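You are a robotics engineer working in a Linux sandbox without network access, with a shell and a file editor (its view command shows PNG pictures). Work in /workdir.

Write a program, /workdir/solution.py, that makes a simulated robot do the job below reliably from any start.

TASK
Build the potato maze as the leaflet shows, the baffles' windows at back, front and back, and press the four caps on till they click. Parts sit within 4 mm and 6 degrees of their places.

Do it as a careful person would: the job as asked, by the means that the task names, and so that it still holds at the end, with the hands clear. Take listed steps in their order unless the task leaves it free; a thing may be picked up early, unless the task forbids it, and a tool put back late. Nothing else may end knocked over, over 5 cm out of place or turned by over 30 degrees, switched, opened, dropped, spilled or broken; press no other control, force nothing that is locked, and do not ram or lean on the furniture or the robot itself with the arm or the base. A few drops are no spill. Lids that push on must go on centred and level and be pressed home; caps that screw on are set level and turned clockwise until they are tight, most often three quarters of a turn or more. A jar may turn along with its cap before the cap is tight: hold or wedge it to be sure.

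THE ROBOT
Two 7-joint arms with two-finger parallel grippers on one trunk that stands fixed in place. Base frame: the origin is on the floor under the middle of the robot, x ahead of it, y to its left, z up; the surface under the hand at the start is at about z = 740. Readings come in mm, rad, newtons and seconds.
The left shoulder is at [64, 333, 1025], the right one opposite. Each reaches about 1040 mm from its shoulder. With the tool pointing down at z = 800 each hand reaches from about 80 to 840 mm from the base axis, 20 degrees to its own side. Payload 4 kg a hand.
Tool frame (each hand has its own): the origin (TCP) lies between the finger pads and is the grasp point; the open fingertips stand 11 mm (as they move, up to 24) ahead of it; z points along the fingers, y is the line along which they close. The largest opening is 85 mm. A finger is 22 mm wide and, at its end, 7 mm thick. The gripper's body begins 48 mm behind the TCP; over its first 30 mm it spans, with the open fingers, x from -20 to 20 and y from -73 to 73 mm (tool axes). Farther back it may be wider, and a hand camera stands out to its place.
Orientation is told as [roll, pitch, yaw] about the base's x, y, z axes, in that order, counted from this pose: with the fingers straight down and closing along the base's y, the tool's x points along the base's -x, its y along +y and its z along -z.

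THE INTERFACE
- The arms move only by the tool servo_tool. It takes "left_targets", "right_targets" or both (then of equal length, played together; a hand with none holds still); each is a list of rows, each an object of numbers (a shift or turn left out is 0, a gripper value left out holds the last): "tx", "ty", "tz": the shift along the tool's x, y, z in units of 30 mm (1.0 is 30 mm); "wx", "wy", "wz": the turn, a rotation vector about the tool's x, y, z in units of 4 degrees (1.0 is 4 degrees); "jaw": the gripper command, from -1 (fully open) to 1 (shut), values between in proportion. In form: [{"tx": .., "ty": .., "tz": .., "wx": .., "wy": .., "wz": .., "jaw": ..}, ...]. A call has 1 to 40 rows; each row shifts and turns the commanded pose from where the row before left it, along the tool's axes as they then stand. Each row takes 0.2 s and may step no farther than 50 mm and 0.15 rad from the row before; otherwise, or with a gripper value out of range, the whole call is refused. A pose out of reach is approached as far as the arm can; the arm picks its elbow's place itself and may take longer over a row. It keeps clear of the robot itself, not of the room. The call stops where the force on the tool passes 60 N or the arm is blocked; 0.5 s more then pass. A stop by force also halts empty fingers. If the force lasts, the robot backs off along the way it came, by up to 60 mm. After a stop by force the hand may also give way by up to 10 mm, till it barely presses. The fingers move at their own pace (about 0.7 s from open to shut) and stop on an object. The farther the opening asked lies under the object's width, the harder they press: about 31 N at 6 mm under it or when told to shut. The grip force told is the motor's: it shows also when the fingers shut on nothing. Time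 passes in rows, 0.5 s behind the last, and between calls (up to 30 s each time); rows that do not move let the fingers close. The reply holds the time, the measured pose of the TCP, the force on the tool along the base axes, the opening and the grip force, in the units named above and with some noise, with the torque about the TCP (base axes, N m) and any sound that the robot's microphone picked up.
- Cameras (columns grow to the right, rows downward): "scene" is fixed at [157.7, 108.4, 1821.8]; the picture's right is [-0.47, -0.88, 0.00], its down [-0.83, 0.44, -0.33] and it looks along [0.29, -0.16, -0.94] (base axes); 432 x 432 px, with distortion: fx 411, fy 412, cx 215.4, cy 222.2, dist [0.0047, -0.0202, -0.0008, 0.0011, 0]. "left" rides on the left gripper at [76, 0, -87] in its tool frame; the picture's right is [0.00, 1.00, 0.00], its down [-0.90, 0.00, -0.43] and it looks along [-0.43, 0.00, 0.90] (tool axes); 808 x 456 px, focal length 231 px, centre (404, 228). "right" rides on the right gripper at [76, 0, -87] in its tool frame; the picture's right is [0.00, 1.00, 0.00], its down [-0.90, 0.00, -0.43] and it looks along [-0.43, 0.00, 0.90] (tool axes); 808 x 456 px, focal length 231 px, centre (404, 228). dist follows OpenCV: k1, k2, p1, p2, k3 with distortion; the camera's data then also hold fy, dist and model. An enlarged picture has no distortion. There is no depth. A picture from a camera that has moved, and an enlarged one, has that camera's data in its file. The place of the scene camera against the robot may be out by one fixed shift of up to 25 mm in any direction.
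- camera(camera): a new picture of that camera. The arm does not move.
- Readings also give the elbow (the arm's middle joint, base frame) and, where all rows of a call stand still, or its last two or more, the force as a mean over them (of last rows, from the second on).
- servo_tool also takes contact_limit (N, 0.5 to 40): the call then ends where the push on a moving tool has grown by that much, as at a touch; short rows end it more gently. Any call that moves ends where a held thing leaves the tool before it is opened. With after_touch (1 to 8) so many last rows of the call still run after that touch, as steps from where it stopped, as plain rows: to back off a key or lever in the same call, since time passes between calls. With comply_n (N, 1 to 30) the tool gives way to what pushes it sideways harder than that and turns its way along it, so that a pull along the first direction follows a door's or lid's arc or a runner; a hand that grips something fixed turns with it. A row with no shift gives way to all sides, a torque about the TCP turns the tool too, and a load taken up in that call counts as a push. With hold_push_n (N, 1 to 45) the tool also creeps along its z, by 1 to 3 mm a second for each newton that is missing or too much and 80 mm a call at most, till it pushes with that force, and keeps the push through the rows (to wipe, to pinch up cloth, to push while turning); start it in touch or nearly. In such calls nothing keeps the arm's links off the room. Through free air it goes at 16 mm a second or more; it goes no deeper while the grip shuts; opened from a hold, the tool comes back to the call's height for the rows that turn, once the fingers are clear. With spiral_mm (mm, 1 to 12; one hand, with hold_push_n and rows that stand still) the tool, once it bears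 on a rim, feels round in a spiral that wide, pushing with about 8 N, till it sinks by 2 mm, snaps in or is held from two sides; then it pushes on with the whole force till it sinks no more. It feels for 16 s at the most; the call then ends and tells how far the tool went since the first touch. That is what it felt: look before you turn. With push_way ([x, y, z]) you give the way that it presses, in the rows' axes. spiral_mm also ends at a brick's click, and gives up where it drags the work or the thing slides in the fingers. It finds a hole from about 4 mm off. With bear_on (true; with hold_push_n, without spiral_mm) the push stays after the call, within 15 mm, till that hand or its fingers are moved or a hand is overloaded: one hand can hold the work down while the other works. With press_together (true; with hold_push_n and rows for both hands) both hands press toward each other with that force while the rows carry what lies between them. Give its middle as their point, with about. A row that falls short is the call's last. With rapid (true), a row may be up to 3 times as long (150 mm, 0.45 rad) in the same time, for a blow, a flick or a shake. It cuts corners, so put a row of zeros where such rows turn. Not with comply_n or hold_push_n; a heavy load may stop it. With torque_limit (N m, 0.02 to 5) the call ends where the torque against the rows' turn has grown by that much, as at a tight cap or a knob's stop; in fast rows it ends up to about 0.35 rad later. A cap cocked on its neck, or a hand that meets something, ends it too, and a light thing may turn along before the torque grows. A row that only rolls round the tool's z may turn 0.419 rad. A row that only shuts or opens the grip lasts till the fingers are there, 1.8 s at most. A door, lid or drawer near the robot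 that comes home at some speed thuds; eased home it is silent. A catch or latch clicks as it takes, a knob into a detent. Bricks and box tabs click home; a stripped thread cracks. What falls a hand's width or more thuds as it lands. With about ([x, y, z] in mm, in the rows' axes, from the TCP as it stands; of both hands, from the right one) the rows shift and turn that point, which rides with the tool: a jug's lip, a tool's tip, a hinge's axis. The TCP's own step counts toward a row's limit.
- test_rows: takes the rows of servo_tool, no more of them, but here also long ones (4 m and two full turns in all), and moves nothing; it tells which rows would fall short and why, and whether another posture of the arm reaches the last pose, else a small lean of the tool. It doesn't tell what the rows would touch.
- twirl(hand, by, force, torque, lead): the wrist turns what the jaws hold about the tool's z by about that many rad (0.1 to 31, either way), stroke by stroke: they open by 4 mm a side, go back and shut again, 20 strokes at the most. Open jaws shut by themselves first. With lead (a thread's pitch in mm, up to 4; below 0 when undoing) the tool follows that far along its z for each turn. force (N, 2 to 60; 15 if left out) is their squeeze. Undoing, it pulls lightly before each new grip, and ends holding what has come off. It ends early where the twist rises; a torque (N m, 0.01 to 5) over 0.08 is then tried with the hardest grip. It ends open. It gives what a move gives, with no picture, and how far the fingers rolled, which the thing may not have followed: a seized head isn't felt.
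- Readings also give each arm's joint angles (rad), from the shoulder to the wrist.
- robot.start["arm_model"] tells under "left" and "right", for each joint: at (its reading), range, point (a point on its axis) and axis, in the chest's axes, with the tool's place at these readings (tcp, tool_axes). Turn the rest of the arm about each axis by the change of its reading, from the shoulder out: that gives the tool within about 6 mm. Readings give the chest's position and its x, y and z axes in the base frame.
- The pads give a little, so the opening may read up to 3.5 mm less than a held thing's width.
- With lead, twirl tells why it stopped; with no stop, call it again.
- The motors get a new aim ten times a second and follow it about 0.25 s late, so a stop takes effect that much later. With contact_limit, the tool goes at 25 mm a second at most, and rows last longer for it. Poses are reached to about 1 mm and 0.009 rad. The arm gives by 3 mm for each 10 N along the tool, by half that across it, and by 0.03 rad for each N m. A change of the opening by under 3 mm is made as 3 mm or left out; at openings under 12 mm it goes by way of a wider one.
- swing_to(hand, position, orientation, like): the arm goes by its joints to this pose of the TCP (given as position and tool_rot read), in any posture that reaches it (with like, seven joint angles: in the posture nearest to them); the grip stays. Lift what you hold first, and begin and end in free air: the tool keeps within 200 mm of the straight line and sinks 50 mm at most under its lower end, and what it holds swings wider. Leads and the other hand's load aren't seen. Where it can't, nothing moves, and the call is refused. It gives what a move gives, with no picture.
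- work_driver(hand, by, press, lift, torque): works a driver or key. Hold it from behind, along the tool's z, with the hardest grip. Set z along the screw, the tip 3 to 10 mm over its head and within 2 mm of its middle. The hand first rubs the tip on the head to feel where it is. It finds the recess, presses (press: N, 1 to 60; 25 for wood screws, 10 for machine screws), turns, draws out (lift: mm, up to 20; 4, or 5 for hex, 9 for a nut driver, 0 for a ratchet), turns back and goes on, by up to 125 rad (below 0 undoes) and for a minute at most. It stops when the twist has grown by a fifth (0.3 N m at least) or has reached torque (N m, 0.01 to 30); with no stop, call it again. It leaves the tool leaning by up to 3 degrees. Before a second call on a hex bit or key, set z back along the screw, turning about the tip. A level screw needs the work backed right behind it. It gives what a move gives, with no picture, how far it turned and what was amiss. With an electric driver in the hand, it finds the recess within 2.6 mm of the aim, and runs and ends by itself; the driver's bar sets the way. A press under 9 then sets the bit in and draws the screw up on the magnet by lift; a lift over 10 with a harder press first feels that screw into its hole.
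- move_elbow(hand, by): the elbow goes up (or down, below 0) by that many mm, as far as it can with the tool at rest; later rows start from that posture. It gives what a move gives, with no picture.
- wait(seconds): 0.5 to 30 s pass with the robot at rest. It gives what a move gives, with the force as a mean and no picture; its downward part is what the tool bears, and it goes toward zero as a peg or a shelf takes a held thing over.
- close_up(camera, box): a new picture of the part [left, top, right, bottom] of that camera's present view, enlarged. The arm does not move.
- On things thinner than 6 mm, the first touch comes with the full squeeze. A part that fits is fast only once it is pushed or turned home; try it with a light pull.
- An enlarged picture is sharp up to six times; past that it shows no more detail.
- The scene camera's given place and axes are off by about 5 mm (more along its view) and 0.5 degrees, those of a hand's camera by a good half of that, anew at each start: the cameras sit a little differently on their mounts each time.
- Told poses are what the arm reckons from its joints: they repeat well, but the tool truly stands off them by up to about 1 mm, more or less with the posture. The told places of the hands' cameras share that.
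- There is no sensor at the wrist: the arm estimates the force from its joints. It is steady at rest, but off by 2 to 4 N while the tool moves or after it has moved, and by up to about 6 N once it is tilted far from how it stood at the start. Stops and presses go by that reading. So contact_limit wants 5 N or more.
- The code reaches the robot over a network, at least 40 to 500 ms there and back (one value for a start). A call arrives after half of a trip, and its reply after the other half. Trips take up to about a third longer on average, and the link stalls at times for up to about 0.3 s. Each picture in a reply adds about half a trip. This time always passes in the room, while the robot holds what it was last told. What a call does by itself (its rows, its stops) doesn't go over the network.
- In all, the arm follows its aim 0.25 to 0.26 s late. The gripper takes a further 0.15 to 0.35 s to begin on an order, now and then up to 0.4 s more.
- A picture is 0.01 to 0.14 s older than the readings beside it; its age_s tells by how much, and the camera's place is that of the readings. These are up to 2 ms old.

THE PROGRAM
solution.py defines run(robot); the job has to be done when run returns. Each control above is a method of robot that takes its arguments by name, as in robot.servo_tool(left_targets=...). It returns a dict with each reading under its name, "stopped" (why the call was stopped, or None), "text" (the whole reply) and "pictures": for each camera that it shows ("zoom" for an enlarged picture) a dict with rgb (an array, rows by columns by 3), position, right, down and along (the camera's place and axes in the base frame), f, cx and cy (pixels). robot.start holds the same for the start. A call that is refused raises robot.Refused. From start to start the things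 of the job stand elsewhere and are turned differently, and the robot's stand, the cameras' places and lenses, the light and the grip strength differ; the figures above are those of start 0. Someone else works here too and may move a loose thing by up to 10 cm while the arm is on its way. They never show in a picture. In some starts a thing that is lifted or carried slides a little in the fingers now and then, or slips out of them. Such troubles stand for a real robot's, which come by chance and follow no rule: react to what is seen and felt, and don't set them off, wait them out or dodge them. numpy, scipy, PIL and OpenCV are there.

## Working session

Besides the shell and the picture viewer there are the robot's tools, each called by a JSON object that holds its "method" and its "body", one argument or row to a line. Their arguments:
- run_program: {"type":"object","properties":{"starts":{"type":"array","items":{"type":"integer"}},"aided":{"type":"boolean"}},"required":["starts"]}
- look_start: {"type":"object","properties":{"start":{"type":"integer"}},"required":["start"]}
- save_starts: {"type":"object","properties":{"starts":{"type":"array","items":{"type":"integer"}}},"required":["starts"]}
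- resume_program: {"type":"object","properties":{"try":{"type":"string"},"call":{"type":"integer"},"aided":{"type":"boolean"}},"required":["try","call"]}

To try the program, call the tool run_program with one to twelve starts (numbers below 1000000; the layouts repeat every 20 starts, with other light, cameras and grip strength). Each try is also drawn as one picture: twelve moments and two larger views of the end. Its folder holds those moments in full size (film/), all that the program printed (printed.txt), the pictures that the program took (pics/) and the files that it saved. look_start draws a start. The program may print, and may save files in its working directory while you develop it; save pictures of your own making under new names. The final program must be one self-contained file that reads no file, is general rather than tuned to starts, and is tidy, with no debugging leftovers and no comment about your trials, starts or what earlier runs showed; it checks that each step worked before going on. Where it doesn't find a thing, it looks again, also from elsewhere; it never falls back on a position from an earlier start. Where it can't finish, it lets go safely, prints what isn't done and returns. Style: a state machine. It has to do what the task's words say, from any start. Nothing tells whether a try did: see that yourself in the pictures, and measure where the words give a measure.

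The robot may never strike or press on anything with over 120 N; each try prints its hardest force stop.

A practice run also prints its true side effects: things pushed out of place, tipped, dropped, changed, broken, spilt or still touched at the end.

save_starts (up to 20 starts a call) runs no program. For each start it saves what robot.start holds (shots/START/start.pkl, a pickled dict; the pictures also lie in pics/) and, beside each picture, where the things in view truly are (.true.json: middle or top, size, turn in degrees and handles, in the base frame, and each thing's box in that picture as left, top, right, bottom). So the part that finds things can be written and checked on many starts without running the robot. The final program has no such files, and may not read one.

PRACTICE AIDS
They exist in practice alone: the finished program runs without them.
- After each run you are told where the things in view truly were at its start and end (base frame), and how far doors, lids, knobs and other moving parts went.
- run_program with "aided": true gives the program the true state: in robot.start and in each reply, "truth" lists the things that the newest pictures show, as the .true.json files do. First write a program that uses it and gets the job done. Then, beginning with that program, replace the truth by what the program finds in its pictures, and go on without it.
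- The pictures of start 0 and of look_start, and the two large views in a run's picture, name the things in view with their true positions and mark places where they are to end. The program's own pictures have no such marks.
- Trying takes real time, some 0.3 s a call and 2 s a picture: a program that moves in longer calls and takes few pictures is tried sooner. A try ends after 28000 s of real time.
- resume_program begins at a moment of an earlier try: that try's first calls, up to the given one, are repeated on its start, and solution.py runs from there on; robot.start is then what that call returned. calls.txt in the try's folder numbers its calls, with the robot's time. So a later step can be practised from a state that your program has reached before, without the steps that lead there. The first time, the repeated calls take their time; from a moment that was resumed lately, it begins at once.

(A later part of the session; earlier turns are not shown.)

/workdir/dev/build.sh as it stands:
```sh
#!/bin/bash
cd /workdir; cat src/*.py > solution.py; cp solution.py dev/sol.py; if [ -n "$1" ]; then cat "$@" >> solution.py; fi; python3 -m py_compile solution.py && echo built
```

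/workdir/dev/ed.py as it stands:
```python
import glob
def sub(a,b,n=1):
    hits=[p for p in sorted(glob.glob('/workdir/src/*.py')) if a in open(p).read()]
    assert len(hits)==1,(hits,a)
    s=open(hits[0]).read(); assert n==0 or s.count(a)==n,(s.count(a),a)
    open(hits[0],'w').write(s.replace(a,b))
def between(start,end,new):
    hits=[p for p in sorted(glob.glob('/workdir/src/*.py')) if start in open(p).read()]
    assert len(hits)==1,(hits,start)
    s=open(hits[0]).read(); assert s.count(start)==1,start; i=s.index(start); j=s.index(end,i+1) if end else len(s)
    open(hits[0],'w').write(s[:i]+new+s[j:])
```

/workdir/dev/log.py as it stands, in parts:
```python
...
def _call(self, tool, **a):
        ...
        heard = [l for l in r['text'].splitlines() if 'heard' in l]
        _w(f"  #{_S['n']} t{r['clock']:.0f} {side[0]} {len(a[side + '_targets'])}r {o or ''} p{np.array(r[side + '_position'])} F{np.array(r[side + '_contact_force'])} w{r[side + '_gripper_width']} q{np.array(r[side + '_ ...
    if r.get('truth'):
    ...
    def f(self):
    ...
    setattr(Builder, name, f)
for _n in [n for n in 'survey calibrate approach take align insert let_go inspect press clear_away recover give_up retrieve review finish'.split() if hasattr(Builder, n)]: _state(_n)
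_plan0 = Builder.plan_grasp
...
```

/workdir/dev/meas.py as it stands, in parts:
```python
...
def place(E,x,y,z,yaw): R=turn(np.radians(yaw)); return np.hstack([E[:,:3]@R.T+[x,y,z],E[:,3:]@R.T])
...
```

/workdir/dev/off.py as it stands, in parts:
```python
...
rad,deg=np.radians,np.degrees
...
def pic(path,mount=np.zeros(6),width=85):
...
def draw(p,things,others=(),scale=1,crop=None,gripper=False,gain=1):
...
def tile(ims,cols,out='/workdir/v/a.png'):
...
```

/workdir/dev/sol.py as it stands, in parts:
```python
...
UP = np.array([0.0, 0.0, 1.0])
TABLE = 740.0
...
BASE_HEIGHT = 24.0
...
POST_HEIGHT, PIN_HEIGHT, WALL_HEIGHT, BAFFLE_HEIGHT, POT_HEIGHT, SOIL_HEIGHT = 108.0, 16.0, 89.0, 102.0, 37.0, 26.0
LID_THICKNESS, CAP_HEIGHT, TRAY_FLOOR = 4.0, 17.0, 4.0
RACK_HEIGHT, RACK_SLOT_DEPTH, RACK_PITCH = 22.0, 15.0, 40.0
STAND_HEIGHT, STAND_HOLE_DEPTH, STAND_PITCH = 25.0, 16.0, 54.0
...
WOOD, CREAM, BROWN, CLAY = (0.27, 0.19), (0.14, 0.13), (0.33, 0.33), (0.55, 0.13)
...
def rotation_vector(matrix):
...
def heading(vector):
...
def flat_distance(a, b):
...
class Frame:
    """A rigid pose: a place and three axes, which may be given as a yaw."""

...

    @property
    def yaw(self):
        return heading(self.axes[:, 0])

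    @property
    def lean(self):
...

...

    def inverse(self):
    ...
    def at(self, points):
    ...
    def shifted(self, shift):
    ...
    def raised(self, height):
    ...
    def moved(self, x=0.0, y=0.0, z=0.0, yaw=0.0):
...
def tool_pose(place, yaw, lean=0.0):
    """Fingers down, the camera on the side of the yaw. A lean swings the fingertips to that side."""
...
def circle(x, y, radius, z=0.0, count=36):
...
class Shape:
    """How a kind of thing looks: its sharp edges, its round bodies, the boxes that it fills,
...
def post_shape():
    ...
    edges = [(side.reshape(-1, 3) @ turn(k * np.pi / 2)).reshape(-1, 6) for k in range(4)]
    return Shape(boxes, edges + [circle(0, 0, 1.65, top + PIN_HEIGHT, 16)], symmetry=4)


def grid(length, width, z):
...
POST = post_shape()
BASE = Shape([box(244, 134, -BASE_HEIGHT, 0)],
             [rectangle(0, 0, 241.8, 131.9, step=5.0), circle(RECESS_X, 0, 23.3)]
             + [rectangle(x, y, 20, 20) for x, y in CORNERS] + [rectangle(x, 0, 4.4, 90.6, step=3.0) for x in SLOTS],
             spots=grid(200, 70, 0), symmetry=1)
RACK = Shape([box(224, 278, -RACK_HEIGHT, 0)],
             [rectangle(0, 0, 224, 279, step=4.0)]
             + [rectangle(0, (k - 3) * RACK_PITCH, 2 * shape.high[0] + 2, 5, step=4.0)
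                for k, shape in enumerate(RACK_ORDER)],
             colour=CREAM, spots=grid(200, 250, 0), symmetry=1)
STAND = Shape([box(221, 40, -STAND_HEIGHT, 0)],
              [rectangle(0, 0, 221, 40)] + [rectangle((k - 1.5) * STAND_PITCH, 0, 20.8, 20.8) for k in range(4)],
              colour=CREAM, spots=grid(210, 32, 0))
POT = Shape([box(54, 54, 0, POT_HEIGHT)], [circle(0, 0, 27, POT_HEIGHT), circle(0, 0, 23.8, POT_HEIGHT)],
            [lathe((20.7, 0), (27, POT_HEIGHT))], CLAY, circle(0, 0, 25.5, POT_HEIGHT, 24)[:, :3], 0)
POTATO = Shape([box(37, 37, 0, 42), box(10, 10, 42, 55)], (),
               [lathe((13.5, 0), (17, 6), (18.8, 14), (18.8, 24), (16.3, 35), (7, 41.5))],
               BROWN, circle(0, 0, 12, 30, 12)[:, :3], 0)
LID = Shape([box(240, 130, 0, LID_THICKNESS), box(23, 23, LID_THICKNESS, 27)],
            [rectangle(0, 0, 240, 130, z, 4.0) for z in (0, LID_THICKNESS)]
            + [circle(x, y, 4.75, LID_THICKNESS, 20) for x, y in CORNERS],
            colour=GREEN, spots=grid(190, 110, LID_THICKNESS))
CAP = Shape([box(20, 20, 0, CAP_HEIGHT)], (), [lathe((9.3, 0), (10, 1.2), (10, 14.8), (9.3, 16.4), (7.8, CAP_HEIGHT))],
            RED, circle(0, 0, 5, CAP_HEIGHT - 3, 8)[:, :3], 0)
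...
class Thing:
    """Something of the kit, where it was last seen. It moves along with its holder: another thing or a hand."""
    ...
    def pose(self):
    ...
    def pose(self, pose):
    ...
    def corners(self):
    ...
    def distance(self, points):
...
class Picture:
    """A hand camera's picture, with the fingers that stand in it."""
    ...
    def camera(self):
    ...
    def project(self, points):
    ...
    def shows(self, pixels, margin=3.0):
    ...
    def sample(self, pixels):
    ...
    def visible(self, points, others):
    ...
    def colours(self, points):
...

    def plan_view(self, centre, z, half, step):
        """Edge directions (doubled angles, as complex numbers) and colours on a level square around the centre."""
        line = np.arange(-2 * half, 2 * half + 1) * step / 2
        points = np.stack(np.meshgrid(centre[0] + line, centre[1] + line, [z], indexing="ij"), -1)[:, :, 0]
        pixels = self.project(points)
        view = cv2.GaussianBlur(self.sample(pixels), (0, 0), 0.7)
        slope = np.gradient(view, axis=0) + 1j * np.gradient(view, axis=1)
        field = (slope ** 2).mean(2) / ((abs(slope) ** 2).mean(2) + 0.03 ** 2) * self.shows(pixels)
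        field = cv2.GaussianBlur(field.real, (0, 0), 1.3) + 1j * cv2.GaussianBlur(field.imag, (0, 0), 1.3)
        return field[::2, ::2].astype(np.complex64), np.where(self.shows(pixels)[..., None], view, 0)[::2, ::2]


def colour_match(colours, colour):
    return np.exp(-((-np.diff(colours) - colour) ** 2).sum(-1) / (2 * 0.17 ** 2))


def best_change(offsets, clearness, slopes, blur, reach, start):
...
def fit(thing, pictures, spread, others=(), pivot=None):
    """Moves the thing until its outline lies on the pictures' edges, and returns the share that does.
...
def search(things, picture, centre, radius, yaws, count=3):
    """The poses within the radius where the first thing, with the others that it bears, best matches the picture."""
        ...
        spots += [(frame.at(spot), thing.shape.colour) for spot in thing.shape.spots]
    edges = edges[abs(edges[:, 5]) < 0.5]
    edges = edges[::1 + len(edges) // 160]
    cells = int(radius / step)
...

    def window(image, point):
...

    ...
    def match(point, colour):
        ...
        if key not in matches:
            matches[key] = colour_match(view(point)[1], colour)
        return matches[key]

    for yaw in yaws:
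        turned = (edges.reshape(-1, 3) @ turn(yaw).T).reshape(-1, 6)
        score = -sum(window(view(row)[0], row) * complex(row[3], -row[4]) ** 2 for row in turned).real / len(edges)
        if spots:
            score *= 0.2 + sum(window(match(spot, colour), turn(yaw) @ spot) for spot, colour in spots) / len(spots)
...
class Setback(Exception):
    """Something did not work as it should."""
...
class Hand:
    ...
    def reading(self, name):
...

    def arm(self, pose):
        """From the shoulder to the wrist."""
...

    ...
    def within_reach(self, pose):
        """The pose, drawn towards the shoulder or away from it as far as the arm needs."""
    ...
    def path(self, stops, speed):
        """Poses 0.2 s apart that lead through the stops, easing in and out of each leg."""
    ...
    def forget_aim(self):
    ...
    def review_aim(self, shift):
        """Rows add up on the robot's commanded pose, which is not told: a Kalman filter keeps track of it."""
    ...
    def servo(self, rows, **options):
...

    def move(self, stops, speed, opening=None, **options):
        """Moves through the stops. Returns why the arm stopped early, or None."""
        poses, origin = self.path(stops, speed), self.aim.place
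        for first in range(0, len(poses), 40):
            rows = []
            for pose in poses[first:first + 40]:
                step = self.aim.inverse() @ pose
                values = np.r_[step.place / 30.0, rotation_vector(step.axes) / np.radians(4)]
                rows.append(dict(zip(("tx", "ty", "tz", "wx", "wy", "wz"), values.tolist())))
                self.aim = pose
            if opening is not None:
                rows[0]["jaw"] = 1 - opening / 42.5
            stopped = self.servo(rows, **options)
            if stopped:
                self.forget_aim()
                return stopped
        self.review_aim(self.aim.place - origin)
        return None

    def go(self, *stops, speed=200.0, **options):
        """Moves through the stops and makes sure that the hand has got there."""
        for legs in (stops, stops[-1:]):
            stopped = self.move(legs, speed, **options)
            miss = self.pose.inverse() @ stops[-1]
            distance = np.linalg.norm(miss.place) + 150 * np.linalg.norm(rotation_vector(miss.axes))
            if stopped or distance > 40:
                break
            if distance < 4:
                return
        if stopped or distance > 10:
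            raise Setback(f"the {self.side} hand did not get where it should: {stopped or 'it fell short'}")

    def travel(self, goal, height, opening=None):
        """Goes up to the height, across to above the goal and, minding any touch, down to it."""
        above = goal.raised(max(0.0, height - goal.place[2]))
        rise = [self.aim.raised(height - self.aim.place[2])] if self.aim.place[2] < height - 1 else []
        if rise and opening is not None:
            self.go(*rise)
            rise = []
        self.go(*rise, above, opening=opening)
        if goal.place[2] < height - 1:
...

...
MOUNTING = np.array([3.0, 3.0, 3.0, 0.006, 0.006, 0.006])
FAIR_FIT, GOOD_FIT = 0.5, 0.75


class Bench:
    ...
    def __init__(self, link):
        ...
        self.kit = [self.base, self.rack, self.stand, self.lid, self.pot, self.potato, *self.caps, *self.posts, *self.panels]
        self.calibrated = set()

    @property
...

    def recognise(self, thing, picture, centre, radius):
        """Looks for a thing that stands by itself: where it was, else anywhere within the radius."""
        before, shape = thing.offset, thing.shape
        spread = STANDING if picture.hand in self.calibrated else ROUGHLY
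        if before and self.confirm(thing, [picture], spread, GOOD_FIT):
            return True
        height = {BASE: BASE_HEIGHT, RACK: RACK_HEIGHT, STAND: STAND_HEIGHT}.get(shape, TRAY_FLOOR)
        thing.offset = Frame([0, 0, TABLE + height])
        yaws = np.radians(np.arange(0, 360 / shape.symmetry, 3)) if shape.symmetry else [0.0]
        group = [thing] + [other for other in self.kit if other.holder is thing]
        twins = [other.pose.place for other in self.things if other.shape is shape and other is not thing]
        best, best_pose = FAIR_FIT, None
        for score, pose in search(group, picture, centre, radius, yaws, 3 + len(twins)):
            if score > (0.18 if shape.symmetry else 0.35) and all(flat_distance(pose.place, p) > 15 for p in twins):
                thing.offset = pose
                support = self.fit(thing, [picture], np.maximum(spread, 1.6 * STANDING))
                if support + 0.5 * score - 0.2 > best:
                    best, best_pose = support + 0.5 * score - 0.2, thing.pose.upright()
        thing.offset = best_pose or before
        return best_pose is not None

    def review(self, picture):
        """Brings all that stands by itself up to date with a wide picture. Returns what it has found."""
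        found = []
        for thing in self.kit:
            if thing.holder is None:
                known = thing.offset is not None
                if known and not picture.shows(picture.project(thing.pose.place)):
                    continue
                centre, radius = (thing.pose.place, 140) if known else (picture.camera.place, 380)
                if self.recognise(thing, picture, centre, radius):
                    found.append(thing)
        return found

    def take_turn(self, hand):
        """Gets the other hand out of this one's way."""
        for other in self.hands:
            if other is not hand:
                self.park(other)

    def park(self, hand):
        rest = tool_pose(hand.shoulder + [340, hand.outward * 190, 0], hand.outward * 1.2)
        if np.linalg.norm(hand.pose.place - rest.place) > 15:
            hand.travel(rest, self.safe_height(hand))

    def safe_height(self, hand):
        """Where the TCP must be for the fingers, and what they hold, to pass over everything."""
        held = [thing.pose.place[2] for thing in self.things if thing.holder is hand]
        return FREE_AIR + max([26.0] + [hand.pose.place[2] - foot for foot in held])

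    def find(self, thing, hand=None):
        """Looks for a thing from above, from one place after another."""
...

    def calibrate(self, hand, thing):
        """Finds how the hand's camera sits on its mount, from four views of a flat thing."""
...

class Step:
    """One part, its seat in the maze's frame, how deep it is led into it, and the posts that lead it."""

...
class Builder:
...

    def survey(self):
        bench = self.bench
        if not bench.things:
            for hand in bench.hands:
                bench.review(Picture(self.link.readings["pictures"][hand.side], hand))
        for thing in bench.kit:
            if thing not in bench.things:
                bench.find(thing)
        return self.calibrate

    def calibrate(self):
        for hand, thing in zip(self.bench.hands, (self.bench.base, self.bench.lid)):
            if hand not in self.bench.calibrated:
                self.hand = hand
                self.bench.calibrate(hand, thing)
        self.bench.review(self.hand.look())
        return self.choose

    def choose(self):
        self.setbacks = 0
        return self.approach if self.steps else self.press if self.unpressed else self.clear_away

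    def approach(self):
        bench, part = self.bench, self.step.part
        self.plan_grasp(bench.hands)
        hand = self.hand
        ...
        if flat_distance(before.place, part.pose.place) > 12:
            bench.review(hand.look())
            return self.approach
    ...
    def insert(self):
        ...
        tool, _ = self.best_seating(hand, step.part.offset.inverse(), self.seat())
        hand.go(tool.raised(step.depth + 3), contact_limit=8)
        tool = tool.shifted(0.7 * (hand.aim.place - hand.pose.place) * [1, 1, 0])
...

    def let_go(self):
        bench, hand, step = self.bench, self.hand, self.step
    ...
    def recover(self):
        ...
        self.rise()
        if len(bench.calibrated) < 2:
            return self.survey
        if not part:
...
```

```bash
cd /workdir && cat > dev/e1.py <<'E'
import sys; sys.path.insert(0,'dev')
from ed import *
between("    def plan_view(", "def colour_match", '''    def plan_view(self, centre, z, half, step):
        """On a level square around the centre: the edges' directions (doubled angles, as complex numbers),
        the same counted from the direction that upright edges take there, and the colours."""
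        line = np.arange(-2 * half, 2 * half + 1) * step / 2
        points = np.stack(np.meshgrid(centre[0] + line, centre[1] + line, [z], indexing="ij"), -1)[:, :, 0]
        pixels = self.project(points)
        view = cv2.GaussianBlur(self.sample(pixels), (0, 0), 0.7)
        slope = np.gradient(view, axis=0) + 1j * np.gradient(view, axis=1)
        field = (slope ** 2).mean(2) / ((abs(slope) ** 2).mean(2) + 0.03 ** 2) * self.shows(pixels)
        field = (cv2.GaussianBlur(field.real, (0, 0), 1.3) + 1j * cv2.GaussianBlur(field.imag, (0, 0), 1.3))[::2, ::2]
        outward = (points[::2, ::2] - self.camera.place) @ [1, -1j, 0]
        upright = field * outward ** 2 / (abs(outward) ** 2 + 30 ** 2)
        return field.astype(np.complex64), upright.real, np.where(self.shows(pixels)[..., None], view, 0)[::2, ::2]


''')
sub('''    edges = edges[abs(edges[:, 5]) < 0.5]
''','''    edges = edges[(abs(edges[:, 5]) < 0.5) | ((edges[:, 2] > 10) & (np.round(edges[:, 2] / 4) % 6 == 0))]
''')
sub('''            matches[key] = colour_match(view(point)[1], colour)
        return matches[key]
''','''            matches[key] = colour_match(view(point)[2], colour)
        return matches[key]

    def agreement(row):
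        if abs(row[5]) > 0.5:
            return -window(view(row)[1], row)
        return -(window(view(row)[0], row) * complex(row[3], -row[4]) ** 2).real
''')
sub('''        score = -sum(window(view(row)[0], row) * complex(row[3], -row[4]) ** 2 for row in turned).real / len(edges)
''','''        score = sum(map(agreement, turned)) / len(edges)
''')
sub('''    return Shape(boxes, edges + [circle(0, 0, 1.65, top + PIN_HEIGHT, 16)], symmetry=4)''',
'''    spots = [(x, y, top) for x in (-6, 6) for y in (-6, 6)]
    return Shape(boxes, edges + [circle(0, 0, 1.65, top + PIN_HEIGHT, 16)], spots=spots, symmetry=4)''')
sub('''colour=CREAM, spots=grid(210, 32, 0))''','''spots=[(x, y, 0) for x in np.linspace(-105, 105, 9) for y in (-15, 15)], symmetry=1)''')
E
python3 dev/e1.py && dev/build.sh && sed -i '/^STAND\.\|^POST\./d' dev/t5.py && python3 dev/t5.py
```

```text
built
0 0.23/0.83* 0.16/0.59 0.15/0.38 0.14/0.16 0.13/0.47 0.13/0.14 0.13/0.27 0.13/0.29 1.5s
1 0.25/0.82* 0.17/0.63 0.16/0.64 0.13/0.21 0.13/0.24 0.13/0.15 0.12/0.42 0.12/0.34 1.8s
2 0.22/0.78* 0.19/0.63 0.17/0.39 0.15/0.47 0.14/0.27 0.13/0.28 0.13/0.26 0.12/0.27 1.8s
3 0.28/0.76* 0.17/0.57 0.17/0.23 0.16/0.25 0.16/0.65 0.16/0.32 0.16/0.09 0.15/0.51 1.7s
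4 0.25/0.77* 0.19/0.61 0.16/0.63 0.15/0.36 0.14/0.33 0.13/0.37 0.13/0.12 0.13/0.17 1.6s
5 0.24/0.61 0.21/0.55 0.19/0.46 0.18/0.69 0.14/0.34 0.14/0.41 0.13/0.68 0.13/0.47 1.8s
6 0.25/0.87* 0.17/0.70 0.16/0.34 0.16/0.68 0.15/0.29 0.15/0.40 0.13/0.44 0.13/0.29 1.5s
7 0.25/0.84* 0.21/0.36 0.20/0.45 0.18/0.33 0.16/0.37 0.15/0.64 0.15/0.54 0.15/0.45 1.6s
8 0.24/0.79* 0.17/0.62 0.17/0.43 0.16/0.34 0.14/0.35 0.14/0.53 0.14/0.39 0.13/0.38 1.6s
9 0.21/0.74* 0.18/0.58 0.17/0.28 0.16/0.03 0.15/0.27 0.15/0.43 0.15/0.29 0.15/0.44 1.9s
10 0.24/0.82* 0.19/0.45 0.18/0.60 0.16/0.28 0.15/0.43 0.15/0.46 0.15/0.38 0.13/0.65 1.6s
11 0.24/0.90* 0.23/0.51 0.21/0.57 0.21/0.74 0.20/0.51 0.17/0.72 0.15/0.54 0.14/0.34 1.7s
12 0.20/0.80* 0.17/0.62 0.15/0.35 0.14/0.39 0.14/0.30 0.13/0.34 0.13/0.62 0.13/0.34 1.7s
13 0.22/0.63* 0.16/0.49 0.16/0.43 0.15/0.23 0.15/0.34 0.14/0.21 0.14/0.19 0.14/0.07 1.4s
14 0.23/0.82* 0.16/0.60 0.15/0.30 0.14/0.44 0.14/0.24 0.14/0.16 0.14/0.08 0.13/0.22 1.5s
15 0.24/0.85* 0.23/0.66 0.19/0.51 0.18/0.66 0.14/0.28 0.14/0.23 0.14/0.52 0.14/0.27 1.4s
16 0.26/0.83* 0.19/0.65 0.17/0.55 0.16/0.18 0.16/0.64 0.16/0.17 0.16/0.19 0.15/0.19 1.6s
17 0.23/0.70* 0.16/0.55 0.15/0.44 0.14/0.18 0.14/0.53 0.14/0.05 0.13/0.19 0.13/0.18 1.4s
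18 0.23/0.90* 0.19/0.70 0.15/0.47 0.13/0.02 0.13/0.45 0.12/0.04 0.12/0.29 0.12/0.74 1.5s
19 0.19/0.64 0.18/0.65* 0.17/0.54 0.16/0.53 0.16/0.67 0.13/0.40 0.12/0.09 0.12/0.50 1.7s
```

```bash
cd /workdir && cat > dev/t6.py <<'E'
from off import *
ims=[]
for s in (5,19,13):
    T=truth(s); posts=[t for t in T if t['name']=='corner post']; c=np.mean([t['centre'] for t in posts],0)
    lid=[t for t in T if t['name']=='maze lid'][0]
    p=pic(f'shots/{s}/pics/000_right.png'); t0=time.time()
    st=Thing('stand',STAND,Frame([0,0,765])); ps=[Thing('p',POST,Frame([(k-1.5)*54,0,-16]),st) for k in range(4)]
    r=search([st,*ps],p,np.array(lid['centre']),200,np.radians(np.arange(0,180,3)),5)
    print(s,len(posts),[(f.place-c)[:2] for sc,f in r])
    st.offset=Frame([*c[:2],765],rad(lid['yaw'])); print(fit(st,[p],np.array([3,3,3,.005,.005,.025]),[st,*ps]),st.pose.place-c)
    ims.append(draw(p,[st,*ps],scale=2,crop=20))
tile(ims,1)
E
python3 dev/t6.py
```

```text
5 4 [array([-1.5 , -7.75]), array([ 1.5 , 10.25]), array([ -1.5 , -25.75]), array([ -4.5 , -52.75]), array([ -7.5 , -88.75])]
0.8600125569137185 [  0.4   -0.6  -46.92]
19 4 [array([ -1.5 , -12.75]), array([1.5 , 8.25]), array([ 1.5 , 26.25]), array([ -1.5 , -45.75]), array([ 1.5 , 50.25])]
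0.8578950556092899 [  0.52   1.3  -48.17]
13 4 [array([1.75, 4.  ]), array([ 1.75, 55.  ]), array([  1.75, -14.  ]), array([298.75, 145.  ]), array([  4.75, 109.  ])]
0.5957825377202207 [  1.07   1.63 -46.92]
```

```bash
cd /workdir && cat > dev/e2.py <<'E'
import sys; sys.path.insert(0,'dev')
from ed import *
between("    def move(self, stops", "    def travel(", '''    def move(self, stops, speed, opening=None, **options):
        """Moves through the stops. Returns why the arm stopped early, or None."""
        poses, origin = self.path(stops, speed), self.aim
        for first in range(0, len(poses), 40):
            rows = []
            for pose in poses[first:first + 40]:
                step = self.aim.inverse() @ pose
                values = np.r_[step.place / 30.0, rotation_vector(step.axes) / np.radians(4)]
                rows.append(dict(zip(("tx", "ty", "tz", "wx", "wy", "wz"), values.tolist())))
                self.aim = pose
            if opening is not None:
                rows[0]["jaw"] = 1 - opening / 42.5
            stopped = self.servo(rows, **options)
            if stopped:
                self.stop_on(poses, "row's line" in stopped)
                return stopped
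        if self.force < 8:
            self.review_aim(self.aim.place - origin.place)
        return None

    def stop_on(self, poses, on_line):
        """After a touch the commanded pose lies on its way down, as low as the tool got."""
        if on_line and flat_distance(self.pose.place, poses[-1].place) < 4:
            self.aim = poses[-1].raised(self.pose.place[2] - poses[-1].place[2])
            self.doubt = self.doubt + np.diag([0.1, 0.1, 4.0, 0, 0, 0])
        else:
            self.forget_aim()

    def miss(self, goal):
        gap = self.pose.inverse() @ goal
        return np.linalg.norm(gap.place) + 150 * np.linalg.norm(rotation_vector(gap.axes))

    def go(self, *stops, speed=200.0, **options):
        """Moves through the stops and makes sure that the hand has got there."""
        stopped = self.move(stops, speed, **options)
        for _ in range(2):
            if not stopped and self.miss(stops[-1]) > 4 and self.force < 8:
                stopped = self.move(stops[-1:], 80.0, **options)
        if stopped or self.miss(stops[-1]) > 10:
            raise Setback(f"the {self.side} hand did not get where it should: {stopped or 'it fell short'}")

''')
sub('''    def arm(self, pose):''','''    @property
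    def force(self):
        return float(np.linalg.norm(self.reading("contact_force")))

    def arm(self, pose):''')
between("    def recognise(self", "    def take_turn(", '''    def recognise(self, thing, picture, centre, radius):
        """Looks for a thing that stands by itself: where it was, else anywhere within the radius."""
        before, shape = thing.offset, thing.shape
        level = TABLE + {BASE: BASE_HEIGHT, RACK: RACK_HEIGHT, STAND: STAND_HEIGHT}.get(shape, TRAY_FLOOR)
        spread = STANDING if picture.hand in self.calibrated else ROUGHLY
        thing.offset = Frame([*centre[:2], level], before.yaw if before else 0.0)
        if before and self.confirm(thing, [picture], spread, GOOD_FIT):
            return True
        yaws = np.radians(np.arange(0, 360 / shape.symmetry, 3)) if shape.symmetry else [0.0]
        group = [thing] + [other for other in self.kit if other.holder is thing]
        others = [other for other in self.things if other not in group and other.holder not in self.hands]
        best, best_pose = FAIR_FIT, None
        for score, pose in search(group, picture, centre, radius, yaws, 6):
            if score > LEAST_SCORE[shape] and all(other.distance(pose.at([[0, 0, 1]]))[0] > 4 for other in others):
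                thing.offset = pose
                support = self.fit(thing, [picture], np.maximum(spread, SEARCHED if shape.symmetry else STANDING))
                if support + 0.5 * (score - 1.5 * LEAST_SCORE[shape]) > best:
                    best, best_pose = support + 0.5 * (score - 1.5 * LEAST_SCORE[shape]), thing.pose
        thing.offset = Frame([*best_pose.place[:2], level], best_pose.yaw) if best_pose else before
        return best_pose is not None

    def review(self, picture, things):
        """Looks in a wide picture for those of the things that may show well in it. Returns what it has found."""
        found, eye = [], picture.camera.place
        for thing in things:
            if thing.offset is None:
                centre, radius = eye + picture.camera.axes[:, 2] * 100, 350
            elif thing.holder is None and flat_distance(thing.pose.place, eye) < 300:
                centre, radius = thing.pose.place, 130
                if picture.visible(thing.pose.at(thing.shape.spots + UP), self.things).mean() < 0.3:
                    continue
            else:
                continue
            if self.recognise(thing, picture, centre, radius):
                found.append(thing)
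        return found

''')
between("    def park(self", "    def safe_height(", '''    def park(self, hand):
        """Draws the hand back towards its shoulder, and no farther out than a little past the kit."""
        edge = max([0.0] + [(hand.outward * thing.corners[:, 1]).max() for thing in self.things if thing.holder is None])
        self.widest[hand] = self.widest.get(hand) or edge
        aside = np.clip(min(edge, self.widest[hand]) + 150 - abs(hand.shoulder[1]), 0, 220)
        rest = tool_pose(hand.shoulder + [np.sqrt(310 ** 2 - aside ** 2), hand.outward * aside, 0], 0.0)
        if np.linalg.norm(hand.pose.place - rest.place) > 50:
            hand.travel(rest, self.safe_height(hand))

''')
sub('''        self.calibrated = set()
''','''        self.calibrated, self.widest = set(), {}
''')
sub('''        self.widest[hand] = self.widest.get(hand) or edge
        aside = np.clip(min(edge, self.widest[hand]) + 150''','''        aside = np.clip(edge + 130''')
sub('''set(), {}
''','''set()
''')
sub("self.calibrated, self.widest = ","self.calibrated = ")
between("    def find(self", "    def calibrate(self, hand", '''    def find(self, thing, hand=None, near=None):
        """Looks for a thing from above, from one place after another."""
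        near = thing if thing.offset else near
        if near:
            spots = [near.pose.place[:2] + shift for shift in ([-50, 0], [-130, 60], [30, -50], [-150, -50])]
        else:
            spots = [(480, y) for y in (60, -260, 380, -100, -400, 540)]
        for spot, twist in zip(spots, (1.4, -1.4) * 3):
            looker = hand or min(self.hands, key=lambda each: flat_distance(each.shoulder, spot))
            yaw = heading(spot - looker.shoulder[:2]) + twist * looker.outward
            self.take_turn(looker)
            looker.travel(looker.within_reach(tool_pose([*spot, TABLE + 260], yaw).moved(x=-70)), self.safe_height(looker))
            picture = looker.look()
            if self.review(picture, [thing]):
                return picture
        raise Setback(f"the {thing.name} is nowhere to be seen")

''')
sub('''FAIR_FIT, GOOD_FIT = 0.5, 0.75
''','''SEARCHED = np.array([5.0, 3.0, 0.3, 0.0, 0.0, 0.025])
FAIR_FIT, GOOD_FIT = 0.5, 0.75
LEAST_SCORE = {BASE: 0.22, RACK: 0.22, STAND: 0.15, LID: 0.3, POT: 0.33, POTATO: 0.48, CAP: 0.42}
''')
between("    def survey(self)", "    def choose(self)", '''    def survey(self):
        bench = self.bench
        large = [bench.base, bench.rack, bench.lid]
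        for hand in bench.hands if not bench.things else ():
            picture = Picture(self.link.readings["pictures"][hand.side], hand)
            bench.review(picture, [thing for thing in large if thing.offset is None])
        for thing in large:
            if thing.offset is None:
                bench.find(thing)
        return self.calibrate

    def calibrate(self):
        for hand, thing in zip(self.bench.hands, (self.bench.base, self.bench.lid)):
            if hand not in self.bench.calibrated:
                self.hand = hand
                self.bench.calibrate(hand, thing)
        return self.take_stock

    def take_stock(self):
        bench = self.bench
        while missing := [thing for thing in bench.kit if thing.offset is None]:
            bench.review(bench.find(missing[0], near=bench.lid), missing[1:])
        return self.choose

''')
sub("bench.review(hand.look())","bench.review(hand.look(), bench.kit)")
sub('''        if len(bench.calibrated) < 2:
''','''        if len(bench.calibrated) < 2 or len(bench.things) < len(bench.kit):
''')
between("        hand.go(tool.raised(step.depth + 3), contact_limit=8)", "    def let_go(self)", '''        for shift in FEELERS:
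            aim = tool.shifted(self.seat().axes @ shift)
            hand.go(aim.raised(step.depth + 3), contact_limit=8)
            aim = aim.shifted(0.7 * (hand.aim.place - hand.pose.place) * [1, 1, 0])
            hand.move([aim.raised(max(step.depth - 5, 4)), aim.raised(3), aim.raised(-4)], (8, 25, 10), contact_limit=7)
            if 2.5 < hand.pose.place[2] - tool.place[2] < step.depth - 6:
                hand.move([aim.raised(-5)], 15, contact_limit=10)
            self.check_hold()
            height = hand.pose.place[2] - tool.place[2]
            if abs(height) < 2.5:
                return self.let_go
            hand.move([aim.raised(step.depth + 3)], 40)
            if not step.depth - 6 < height < step.depth + 3:
                break
        raise Setback(f"the {step.part.name} has not gone into its seat")

''')
sub('''class Step:
''','''FEELERS = 1.2 * np.array([(0, 0, 0), (0, 1, 0), (0, -1, 0), (1, 0, 0), (-1, 0, 0)])


class Step:
''')
E
python3 dev/e2.py && python3 - <<'E'
s=open('/workdir/dev/log.py').read()
s=s.replace('''q{np.array(r[side + '_joint angles'])}"''','''q{np.array(r[side + '_joint angles'])} ey{r[side + '_elbow'][1]:.0f}"''').replace("r['stopped'] or ''","(r['stopped'] or '')[:60]")
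s=s.replace("'survey calibrate approach","'survey calibrate take_stock approach")
open('/workdir/dev/log.py','w').write(s)
E
dev/build.sh dev/log.py && python3 dev/dry.py 7 14 18 9 2>&1 | tail
```

```text
built
The potato maze is built.
7 poR0/-20 poR0/-20 baL0/-68 baL0/-70 baL0/-72 poR0/-71 poR12/40 poR0/43 poR0/-67 wiL0/-73 shL0/-64 loL0/15 clL0/26 liR0/31 caR0/-56 caR0/82 caR0/58 caR0/-22 | rows 1822 calls 294 pics 120 spare 50 near 229 twist 118 clear (np.float64(4.0), 'baffle 1') cpu 8
The potato maze is built.
14 poL0/-29 poL0/-29 baL0/107 baL0/-71 baL0/110 poL0/109 poR0/-46 poL12/19 poL22/-91 wiL0/-68 shL0/-75 loL0/23 clL0/12 liR22/55 caL0/79 caR0/-16 caL0/0 caL0/-80 | rows 1873 calls 294 pics 120 spare 29 near 270 twist 118 clear (np.float64(4.0), 'baffle 1') cpu 8
The potato maze is built.
18 poR0/11 poR0/11 baL0/15 baL0/10 baL0/4 poR0/23 poL0/-93 poL12/-101 poR0/33 wiL0/-2 shL0/26 loL0/-76 clL0/-79 liR0/-67 caR0/-7 caL12/-57 caL0/-62 caR0/33 | rows 1863 calls 296 pics 120 spare 38 near 216 twist 119 clear (np.float64(4.0), 'baffle 1') cpu 8
The potato maze is built.
9 poL0/-33 poL0/-33 baL0/32 baL0/37 baL0/41 poL0/-72 poR0/61 poR0/55 poR12/-54 wiL0/44 shL0/21 loL0/-59 clL0/-51 liR0/-40 caL0/-57 caR0/46 caR0/10 caL0/-21 | rows 1763 calls 294 pics 120 spare 30 near 231 twist 130 clear (np.float64(4.0), 'baffle 1') cpu 8
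```

{"method": "run_program", "body": {
  "starts": [27,34,38,20],
  "aided": true
}}

```text
start 27: the program ran to its end; ended at 866 s after 376 calls; force stops 0; side effects: none; picture: runs/014_start27/film.png
truly, at the start (base frame, mm): maze base middle [454.0, 59.0, 752.0], turned -14.0 degrees; window wall middle [375.0, 364.0, 791.0], turned -99.0 degrees; black baffle middle [414.0, 358.0, 798.0], turned -99.0 degrees; black baffle middle [454.0, 352.0, 798.0], turned -99.0 degrees; black baffle middle [493.0, 345.0, 798.0], turned -99.0 degrees; short wall middle [533.0, 339.0, 791.0], turned -99.0 degrees; clear pane middle [572.0, 332.0, 791.0], turned -99.0 degrees; long wall middle [612.0, 326.0, 791.0], turned -99.0 degrees; corner post middle [437.0, -151.0, 811.0], turned -86.0 degrees; corner post middle [441.0, -205.0, 811.0], turned -86.0 degrees; corner post middle [444.0, -259.0, 811.0], turned -86.0 degrees; corner post middle [448.0, -313.0, 811.0], turned -86.0 degrees; clay pot middle [357.0, -153.0, 762.0], turned -86.0 degrees; seed potato middle [362.0, -225.0, 772.0], turned -86.0 degrees; maze lid middle [552.0, -225.0, 757.0], turned -86.0 degrees; post cap middle [393.0, -280.0, 752.0], turned 94.0 degrees
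truly, at the end (base frame, mm): maze base middle [454.0, 59.0, 752.0], turned -14.0 degrees; window wall middle [556.0, 34.0, 808.0], turned 77.0 degrees; black baffle middle [434.0, 64.0, 801.0], turned 76.0 degrees; black baffle middle [477.0, 54.0, 801.0], turned -104.0 degrees; black baffle middle [514.0, 44.0, 801.0], turned 76.0 degrees; short wall middle [353.0, 83.0, 808.0], turned 76.0 degrees; clear pane middle [444.0, 11.0, 809.0], turned 166.0 degrees; long wall middle [467.0, 108.0, 809.0], turned 166.0 degrees; corner post middle [364.0, 133.0, 809.0], turned 167.0 degrees; corner post middle [569.0, 83.0, 809.0], turned -104.0 degrees; corner post middle [545.0, -14.0, 809.0], turned -104.0 degrees; corner post middle [341.0, 36.0, 809.0], turned -104.0 degrees; clay pot middle [396.0, 73.0, 776.0], turned -100.0 degrees; seed potato middle [396.0, 75.0, 812.0], turned -130.0 degrees; maze lid middle [455.0, 59.0, 867.0], turned -14.0 degrees; post cap middle [362.0, -229.0, 752.0], turned 88.0 degrees
[#327 take] Setback: the cap 1 has gone from under the hand.
[#336 recover] Setback: the cap 1 is nowhere to be seen.
[#344 recover] Setback: the cap 1 is nowhere to be seen.
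[#352 recover] Setback: the cap 1 is nowhere to be seen.
[#360 recover] Setback: the cap 1 is nowhere to be seen.
[#368 recover] Setback: the cap 1 is nowhere to be seen.
[#376 recover] Setback: the cap 1 is nowhere to be seen.
Not done: the cap 1 is not in its place.
Not done: the cap 2 is not in its place.
Not done: the cap 3 is not in its place.
Not done: the cap 4 is not in its place.
calls 376 clock 865 real 883

start 34: the program ran to its end; ended at 913 s after 447 calls; force stops 0; side effects: none; picture: runs/014_start34/film.png
truly, at the start (base frame, mm): maze base middle [558.0, 219.0, 752.0], turned -175.0 degrees; window wall middle [450.0, 534.0, 791.0], turned -94.0 degrees; black baffle middle [490.0, 532.0, 798.0], turned -94.0 degrees; black baffle middle [530.0, 529.0, 798.0], turned -94.0 degrees; black baffle middle [570.0, 527.0, 798.0], turned -94.0 degrees; short wall middle [610.0, 524.0, 791.0], turned -94.0 degrees; clear pane middle [650.0, 522.0, 791.0], turned -94.0 degrees; long wall middle [690.0, 519.0, 791.0], turned -94.0 degrees; corner post middle [575.0, -28.0, 811.0], turned -92.0 degrees; corner post middle [573.0, -82.0, 811.0], turned -92.0 degrees; corner post middle [571.0, -136.0, 811.0], turned -92.0 degrees; corner post middle [569.0, -190.0, 811.0], turned -92.0 degrees; clay pot middle [496.0, -21.0, 762.0], turned -92.0 degrees; seed potato middle [493.0, -94.0, 772.0], turned -92.0 degrees; maze lid middle [682.0, -113.0, 757.0], turned -92.0 degrees; post cap middle [517.0, -152.0, 752.0], turned 88.0 degrees
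truly, at the end (base frame, mm): maze base middle [558.0, 219.0, 752.0], turned -175.0 degrees; window wall middle [453.0, 210.0, 808.0], turned 95.0 degrees; black baffle middle [579.0, 222.0, 801.0], turned -85.0 degrees; black baffle middle [536.0, 217.0, 801.0], turned 95.0 degrees; black baffle middle [492.0, 214.0, 801.0], turned -85.0 degrees; short wall middle [663.0, 227.0, 808.0], turned 95.0 degrees; clear pane middle [554.0, 269.0, 809.0], turned -175.0 degrees; long wall middle [563.0, 170.0, 809.0], turned 5.0 degrees; corner post middle [667.0, 178.0, 809.0], turned 95.0 degrees; corner post middle [458.0, 161.0, 809.0], turned -175.0 degrees; corner post middle [449.0, 260.0, 809.0], turned 5.0 degrees; corner post middle [658.0, 278.0, 809.0], turned -175.0 degrees; clay pot middle [618.0, 224.0, 776.0], turned -175.0 degrees; seed potato middle [619.0, 225.0, 812.0], turned -13.0 degrees; maze lid middle [558.0, 220.0, 867.0], turned 5.0 degrees; post cap middle [667.0, 178.0, 868.0], turned 180.0 degrees
The potato maze is built.
calls 447 clock 912 real 1065

start 38: the program ran to its end; ended at 696 s after 365 calls; force stops 0; side effects: none; picture: runs/014_start38/film.png
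truly, at the start (base frame, mm): maze base middle [423.0, 157.0, 752.0], turned 77.0 degrees; window wall middle [319.0, 457.0, 791.0], turned -81.0 degrees; black baffle middle [358.0, 463.0, 798.0], turned -81.0 degrees; black baffle middle [398.0, 469.0, 798.0], turned -81.0 degrees; black baffle middle [437.0, 475.0, 798.0], turned -81.0 degrees; short wall middle [477.0, 482.0, 791.0], turned -81.0 degrees; clear pane middle [516.0, 488.0, 791.0], turned -81.0 degrees; long wall middle [556.0, 494.0, 791.0], turned -81.0 degrees; corner post middle [364.0, -142.0, 811.0], turned -81.0 degrees; corner post middle [372.0, -195.0, 811.0], turned -81.0 degrees; corner post middle [380.0, -249.0, 811.0], turned -81.0 degrees; corner post middle [388.0, -302.0, 811.0], turned -81.0 degrees; clay pot middle [284.0, -150.0, 762.0], turned -81.0 degrees; seed potato middle [295.0, -222.0, 772.0], turned -81.0 degrees; maze lid middle [485.0, -206.0, 757.0], turned -81.0 degrees; post cap middle [330.0, -274.0, 752.0], turned 99.0 degrees
truly, at the end (base frame, mm): maze base middle [423.0, 157.0, 752.0], turned 77.0 degrees; window wall middle [446.0, 259.0, 808.0], turned 168.0 degrees; black baffle middle [419.0, 136.0, 801.0], turned 167.0 degrees; black baffle middle [428.0, 179.0, 801.0], turned -13.0 degrees; black baffle middle [436.0, 220.0, 801.0], turned 167.0 degrees; short wall middle [399.0, 55.0, 808.0], turned 167.0 degrees; clear pane middle [522.0, 488.0, 791.0], turned -81.0 degrees; long wall middle [375.0, 169.0, 809.0], turned 77.0 degrees; corner post middle [351.0, 65.0, 809.0], turned -103.0 degrees; corner post middle [397.0, 270.0, 809.0], turned -103.0 degrees; corner post middle [495.0, 248.0, 809.0], turned -103.0 degrees; corner post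 middle [448.0, 43.0, 809.0], turned -12.0 degrees; clay pot middle [410.0, 97.0, 776.0], turned -79.0 degrees; seed potato middle [410.0, 97.0, 812.0], turned -95.0 degrees; maze lid middle [485.0, -206.0, 757.0], turned -81.0 degrees; post cap middle [330.0, -274.0, 752.0], turned 99.0 degrees
[#298 insert] Setback: the clear pane has not gone into its seat.
[#308 insert] Setback: the clear pane has not gone into its seat.
[#318 insert] Setback: the clear pane has not gone into its seat.
[#328 insert] Setback: the clear pane has not gone into its seat.
[#338 insert] Setback: the clear pane has not gone into its seat.
[#348 insert] Setback: the clear pane has not gone into its seat.
[#358 insert] Setback: the clear pane has not gone into its seat.
Not done: the clear pane is not in its place.
Not done: the lid is not in its place.
Not done: the cap 1 is not in its place.
Not done: the cap 2 is not in its place.
Not done: the cap 3 is not in its place.
Not done: the cap 4 is not in its place.
calls 365 clock 696 real 905

start 20: the program ran to its end; ended at 252 s after 99 calls; force stops 0; side effects: none; picture: runs/014_start20/film.png
truly, at the start (base frame, mm): maze base middle [420.0, -50.0, 752.0], turned -162.0 degrees; window wall middle [348.0, 235.0, 791.0], turned -78.0 degrees; black baffle middle [387.0, 244.0, 798.0], turned -78.0 degrees; black baffle middle [426.0, 252.0, 798.0], turned -78.0 degrees; black baffle middle [466.0, 260.0, 798.0], turned -78.0 degrees; short wall middle [505.0, 269.0, 791.0], turned -78.0 degrees; clear pane middle [544.0, 277.0, 791.0], turned -78.0 degrees; long wall middle [583.0, 285.0, 791.0], turned -78.0 degrees; corner post middle [459.0, -303.0, 811.0], turned -97.0 degrees; corner post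 middle [453.0, -356.0, 811.0], turned -97.0 degrees; corner post middle [447.0, -410.0, 811.0], turned -97.0 degrees; corner post middle [440.0, -464.0, 811.0], turned -97.0 degrees; clay pot middle [380.0, -290.0, 762.0], turned -97.0 degrees; seed potato middle [372.0, -362.0, 772.0], turned -97.0 degrees; maze lid middle [559.0, -396.0, 757.0], turned -97.0 degrees; post cap middle [392.0, -422.0, 752.0], turned 83.0 degrees
truly, at the end (base frame, mm): maze base middle [420.0, -50.0, 752.0], turned -162.0 degrees; window wall middle [348.0, 235.0, 791.0], turned -78.0 degrees; black baffle middle [387.0, 244.0, 798.0], turned -78.0 degrees; black baffle middle [426.0, 252.0, 798.0], turned -78.0 degrees; black baffle middle [466.0, 260.0, 798.0], turned -78.0 degrees; short wall middle [505.0, 269.0, 791.0], turned -78.0 degrees; clear pane middle [544.0, 277.0, 791.0], turned -78.0 degrees; long wall middle [583.0, 285.0, 791.0], turned -78.0 degrees; corner post middle [459.0, -303.0, 811.0], turned -97.0 degrees; corner post middle [453.0, -356.0, 811.0], turned -97.0 degrees; corner post middle [447.0, -410.0, 811.0], turned -97.0 degrees; corner post middle [440.0, -464.0, 811.0], turned -97.0 degrees; clay pot middle [478.0, -32.0, 776.0], turned -75.0 degrees; seed potato middle [360.0, -287.0, 772.0], turned -105.0 degrees; maze lid middle [559.0, -396.0, 757.0], turned -97.0 degrees; post cap middle [392.0, -422.0, 752.0], turned 83.0 degrees
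[#47 take] Setback: the potato has gone from under the hand.
[#56 recover] Setback: the potato is nowhere to be seen.
[#64 recover] Setback: the potato is nowhere to be seen.
[#72 recover] Setback: the potato is nowhere to be seen.
[#80 recover] Setback: the potato is nowhere to be seen.
[#89 recover] Setback: the potato is nowhere to be seen.
[#99 recover] Setback: the potato is nowhere to be seen.
Not done: the potato is not in its place.
Not done: the baffle 1 is not in its place.
Not done: the baffle 2 is not in its place.
Not done: the baffle 3 is not in its place.
Not done: the post 1 is not in its place.
Not done: the post 2 is not in its place.
Not done: the post 3 is not in its place.
Not done: the post 4 is not in its place.
Not done: the window wall is not in its place.
Not done: the short wall is not in its place.
Not done: the long wall is not in its place.
Not done: the clear pane is not in its place.
Not done: the lid is not in its place.
Not done: the cap 1 is not in its place.
Not done: the cap 2 is not in its place.
Not done: the cap 3 is not in its place.
Not done: the cap 4 is not in its place.
calls 99 clock 251 real 215
```

```bash
cd /workdir
sed -n '/== approach clear pane/,/== recover/p' runs/014_start38/log.txt | cut -c1-175 | head -60
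```

```text
== approach clear pane #280 t509 real574
    plan left lean 0 twist 81 spare 239
  #281 t516 l 30r  p[460.  477.5 917.2] F[-0.2 -0.4 -1.4] w22.0 q[-0.41  0.42 -0.07  1.77  0.03  0.95 -1.4 ] ey403  
    fit rack [282] s1.5 -> 0.95 d[-0.21  0.09 -0.13][ 0.    0.   -0.01]  
    fit clear pane [282] s0.7 -> 0.53 d[-0.78  0.02  0.03][-0.25 -0.03  0.01] TRUTH d[1.7 2.8 0.4] dyaw 0.3 tilt 2 
== take clear pane #282 t516 real579
    plan left lean 0 twist 80 spare 239
  #283 t518 l 2r  p[518.6 488.2 919.2] F[-0.3 -0.5 -0.2] w22.0 q[-0.37  0.53 -0.05  1.57  0.03  1.04 -1.42] ey412  
  #284 t521 l 2r {'contact_limit': 9} p[518.5 488.1 870.4] F[ 0.8 -0.9 -1.3] w22.0 q[-0.38  0.6  -0.07  1.64  0.04  0.91 -1.44] ey423  
    fit clear pane [285] s0.7 -> 0.62 d[ 0.36 -0.   -0.03][0.12 0.01 0.11] TRUTH d[1.6 2.4 0.4] dyaw 0.4 tilt 2 
    fit clear pane [282, 285] s0.7 -> 0.58 d[-0.22 -0.    0.06][-0.09  0.   -0.01] TRUTH d[1.7 2.6 0.4] dyaw 0.4 tilt 2 
  #286 t523 l 2r {'contact_limit': 9} p[518.4 488.3 831.8] F[ 0.4 -0.4  0.3] w22.0 q[-0.38  0.66 -0.06  1.67  0.04  0.81 -1.44] ey429  
  #287 t525 l 1r  p[518.6 487.7 832.1] F[-1.7  0.   0.8] w4.0 q[-0.37  0.66 -0.06  1.67  0.05  0.81 -1.44] ey429  
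  #288 t528 l 12r  p[519.4 487.6 977.4] F[ 0.2 -1.3 -2. ] w4.0 q[-0.38  0.48 -0.07  1.46  0.04  1.21 -1.43] ey407  
    fit clear pane [289] s1.2 -> 0.74 d[ 0.01 -0.34 -0.06][ 0.02 -0.01  0.16] TRUTH d[-0.9  2.8 -0.3] dyaw 0.4 tilt 0 
    fit clear pane [289] s4.0 -> 0.79 d[ 0.16 -0.44 -0.3 ][0.02 0.42 0.3 ] TRUTH d[-0.8  2.7 -0.6] dyaw 0.5 tilt 0 
== align clear pane #289 t528 real591
  #290 t536 l 30r  p[346.3 178.6 977.1] F[-0.1 -0.2 -1. ] w4.0 q[-0.37  0.24 -1.01  1.95  0.23  1.07  1.05] ey372  
    fit base [291] s1.5 -> 0.82 d[ 0.06  0.2  -0.04][ 0.    0.   -0.04] TRUTH d[-1.   1.3 -0. ] dyaw 0.5 tilt 0 
    fit post 3 [291] s0.3 -> 0.84 d[-0.03  0.02 -0.05][-0.23 -0.37  0.01] TRUTH d[-1.9  1.6 -0.1] dyaw 0.6 tilt 0 
    fit post 4 [291] s0.3 -> 0.85 d[ 0.03 -0.01 -0.01][-0.05  0.13 -0.15] TRUTH d[-0.9  2.3 -0.1] dyaw 0.1 tilt 0 
== insert clear pane #291 t536 real601
  #292 t538 l 6r  p[471.7 150.4 976.8] F[-0.4 -1.3  0.7] w4.0 q[-0.14  0.54 -0.86  1.57  0.42  1.23  0.99] ey368  
  #293 t540 l 1r {'contact_limit': 9} p[471.7 150.5 951.6] F[ 0.6 -0.8 -0.1] w4.0 q[-0.13  0.56 -0.84  1.62  0.45  1.16  0.97] ey367  
    fit clear pane [294] s1.2 -> 0.80 d[ 0.01  0.06 -0.24][-0.    0.06  0.07] TRUTH d[-1.2 -1.7  4.6] dyaw 0.8 tilt 0 
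  #295 t541 l 1r {'contact_limit': 8} p[471.8 150.2 943.6] F[ 0.3 -1.1 -1.1] w4.0 q[-0.13  0.57 -0.84  1.64  0.46  1.14  0.97] ey366  
  #296 t547 l 27r {'contact_limit': 7} p[471.5 148.7 855. ] F[-0.9 -3.3  0.5] w4.0 q[-0.07  0.69 -0.76  1.76  0.58  0.92  0.86] ey356 stopped in row 25 (left hand): the force 
  #297 t548 l 4r {'contact_limit': 10} p[471.7 148.7 855. ] F[-0.6 -3.9  0.6] w4.0 q[-0.07  0.69 -0.75  1.76  0.58  0.92  0.86] ey356 stopped in row 4 (left hand): the force o
  #298 t552 l 14r  p[471.7 150.2 942.1] F[-0.5 -0.1 -1.4] w4.0 q[-0.13  0.57 -0.84  1.64  0.46  1.14  0.96] ey365  
!! SETBACK the clear pane has not gone into its seat
== recover clear pane #298 t552 real635
```

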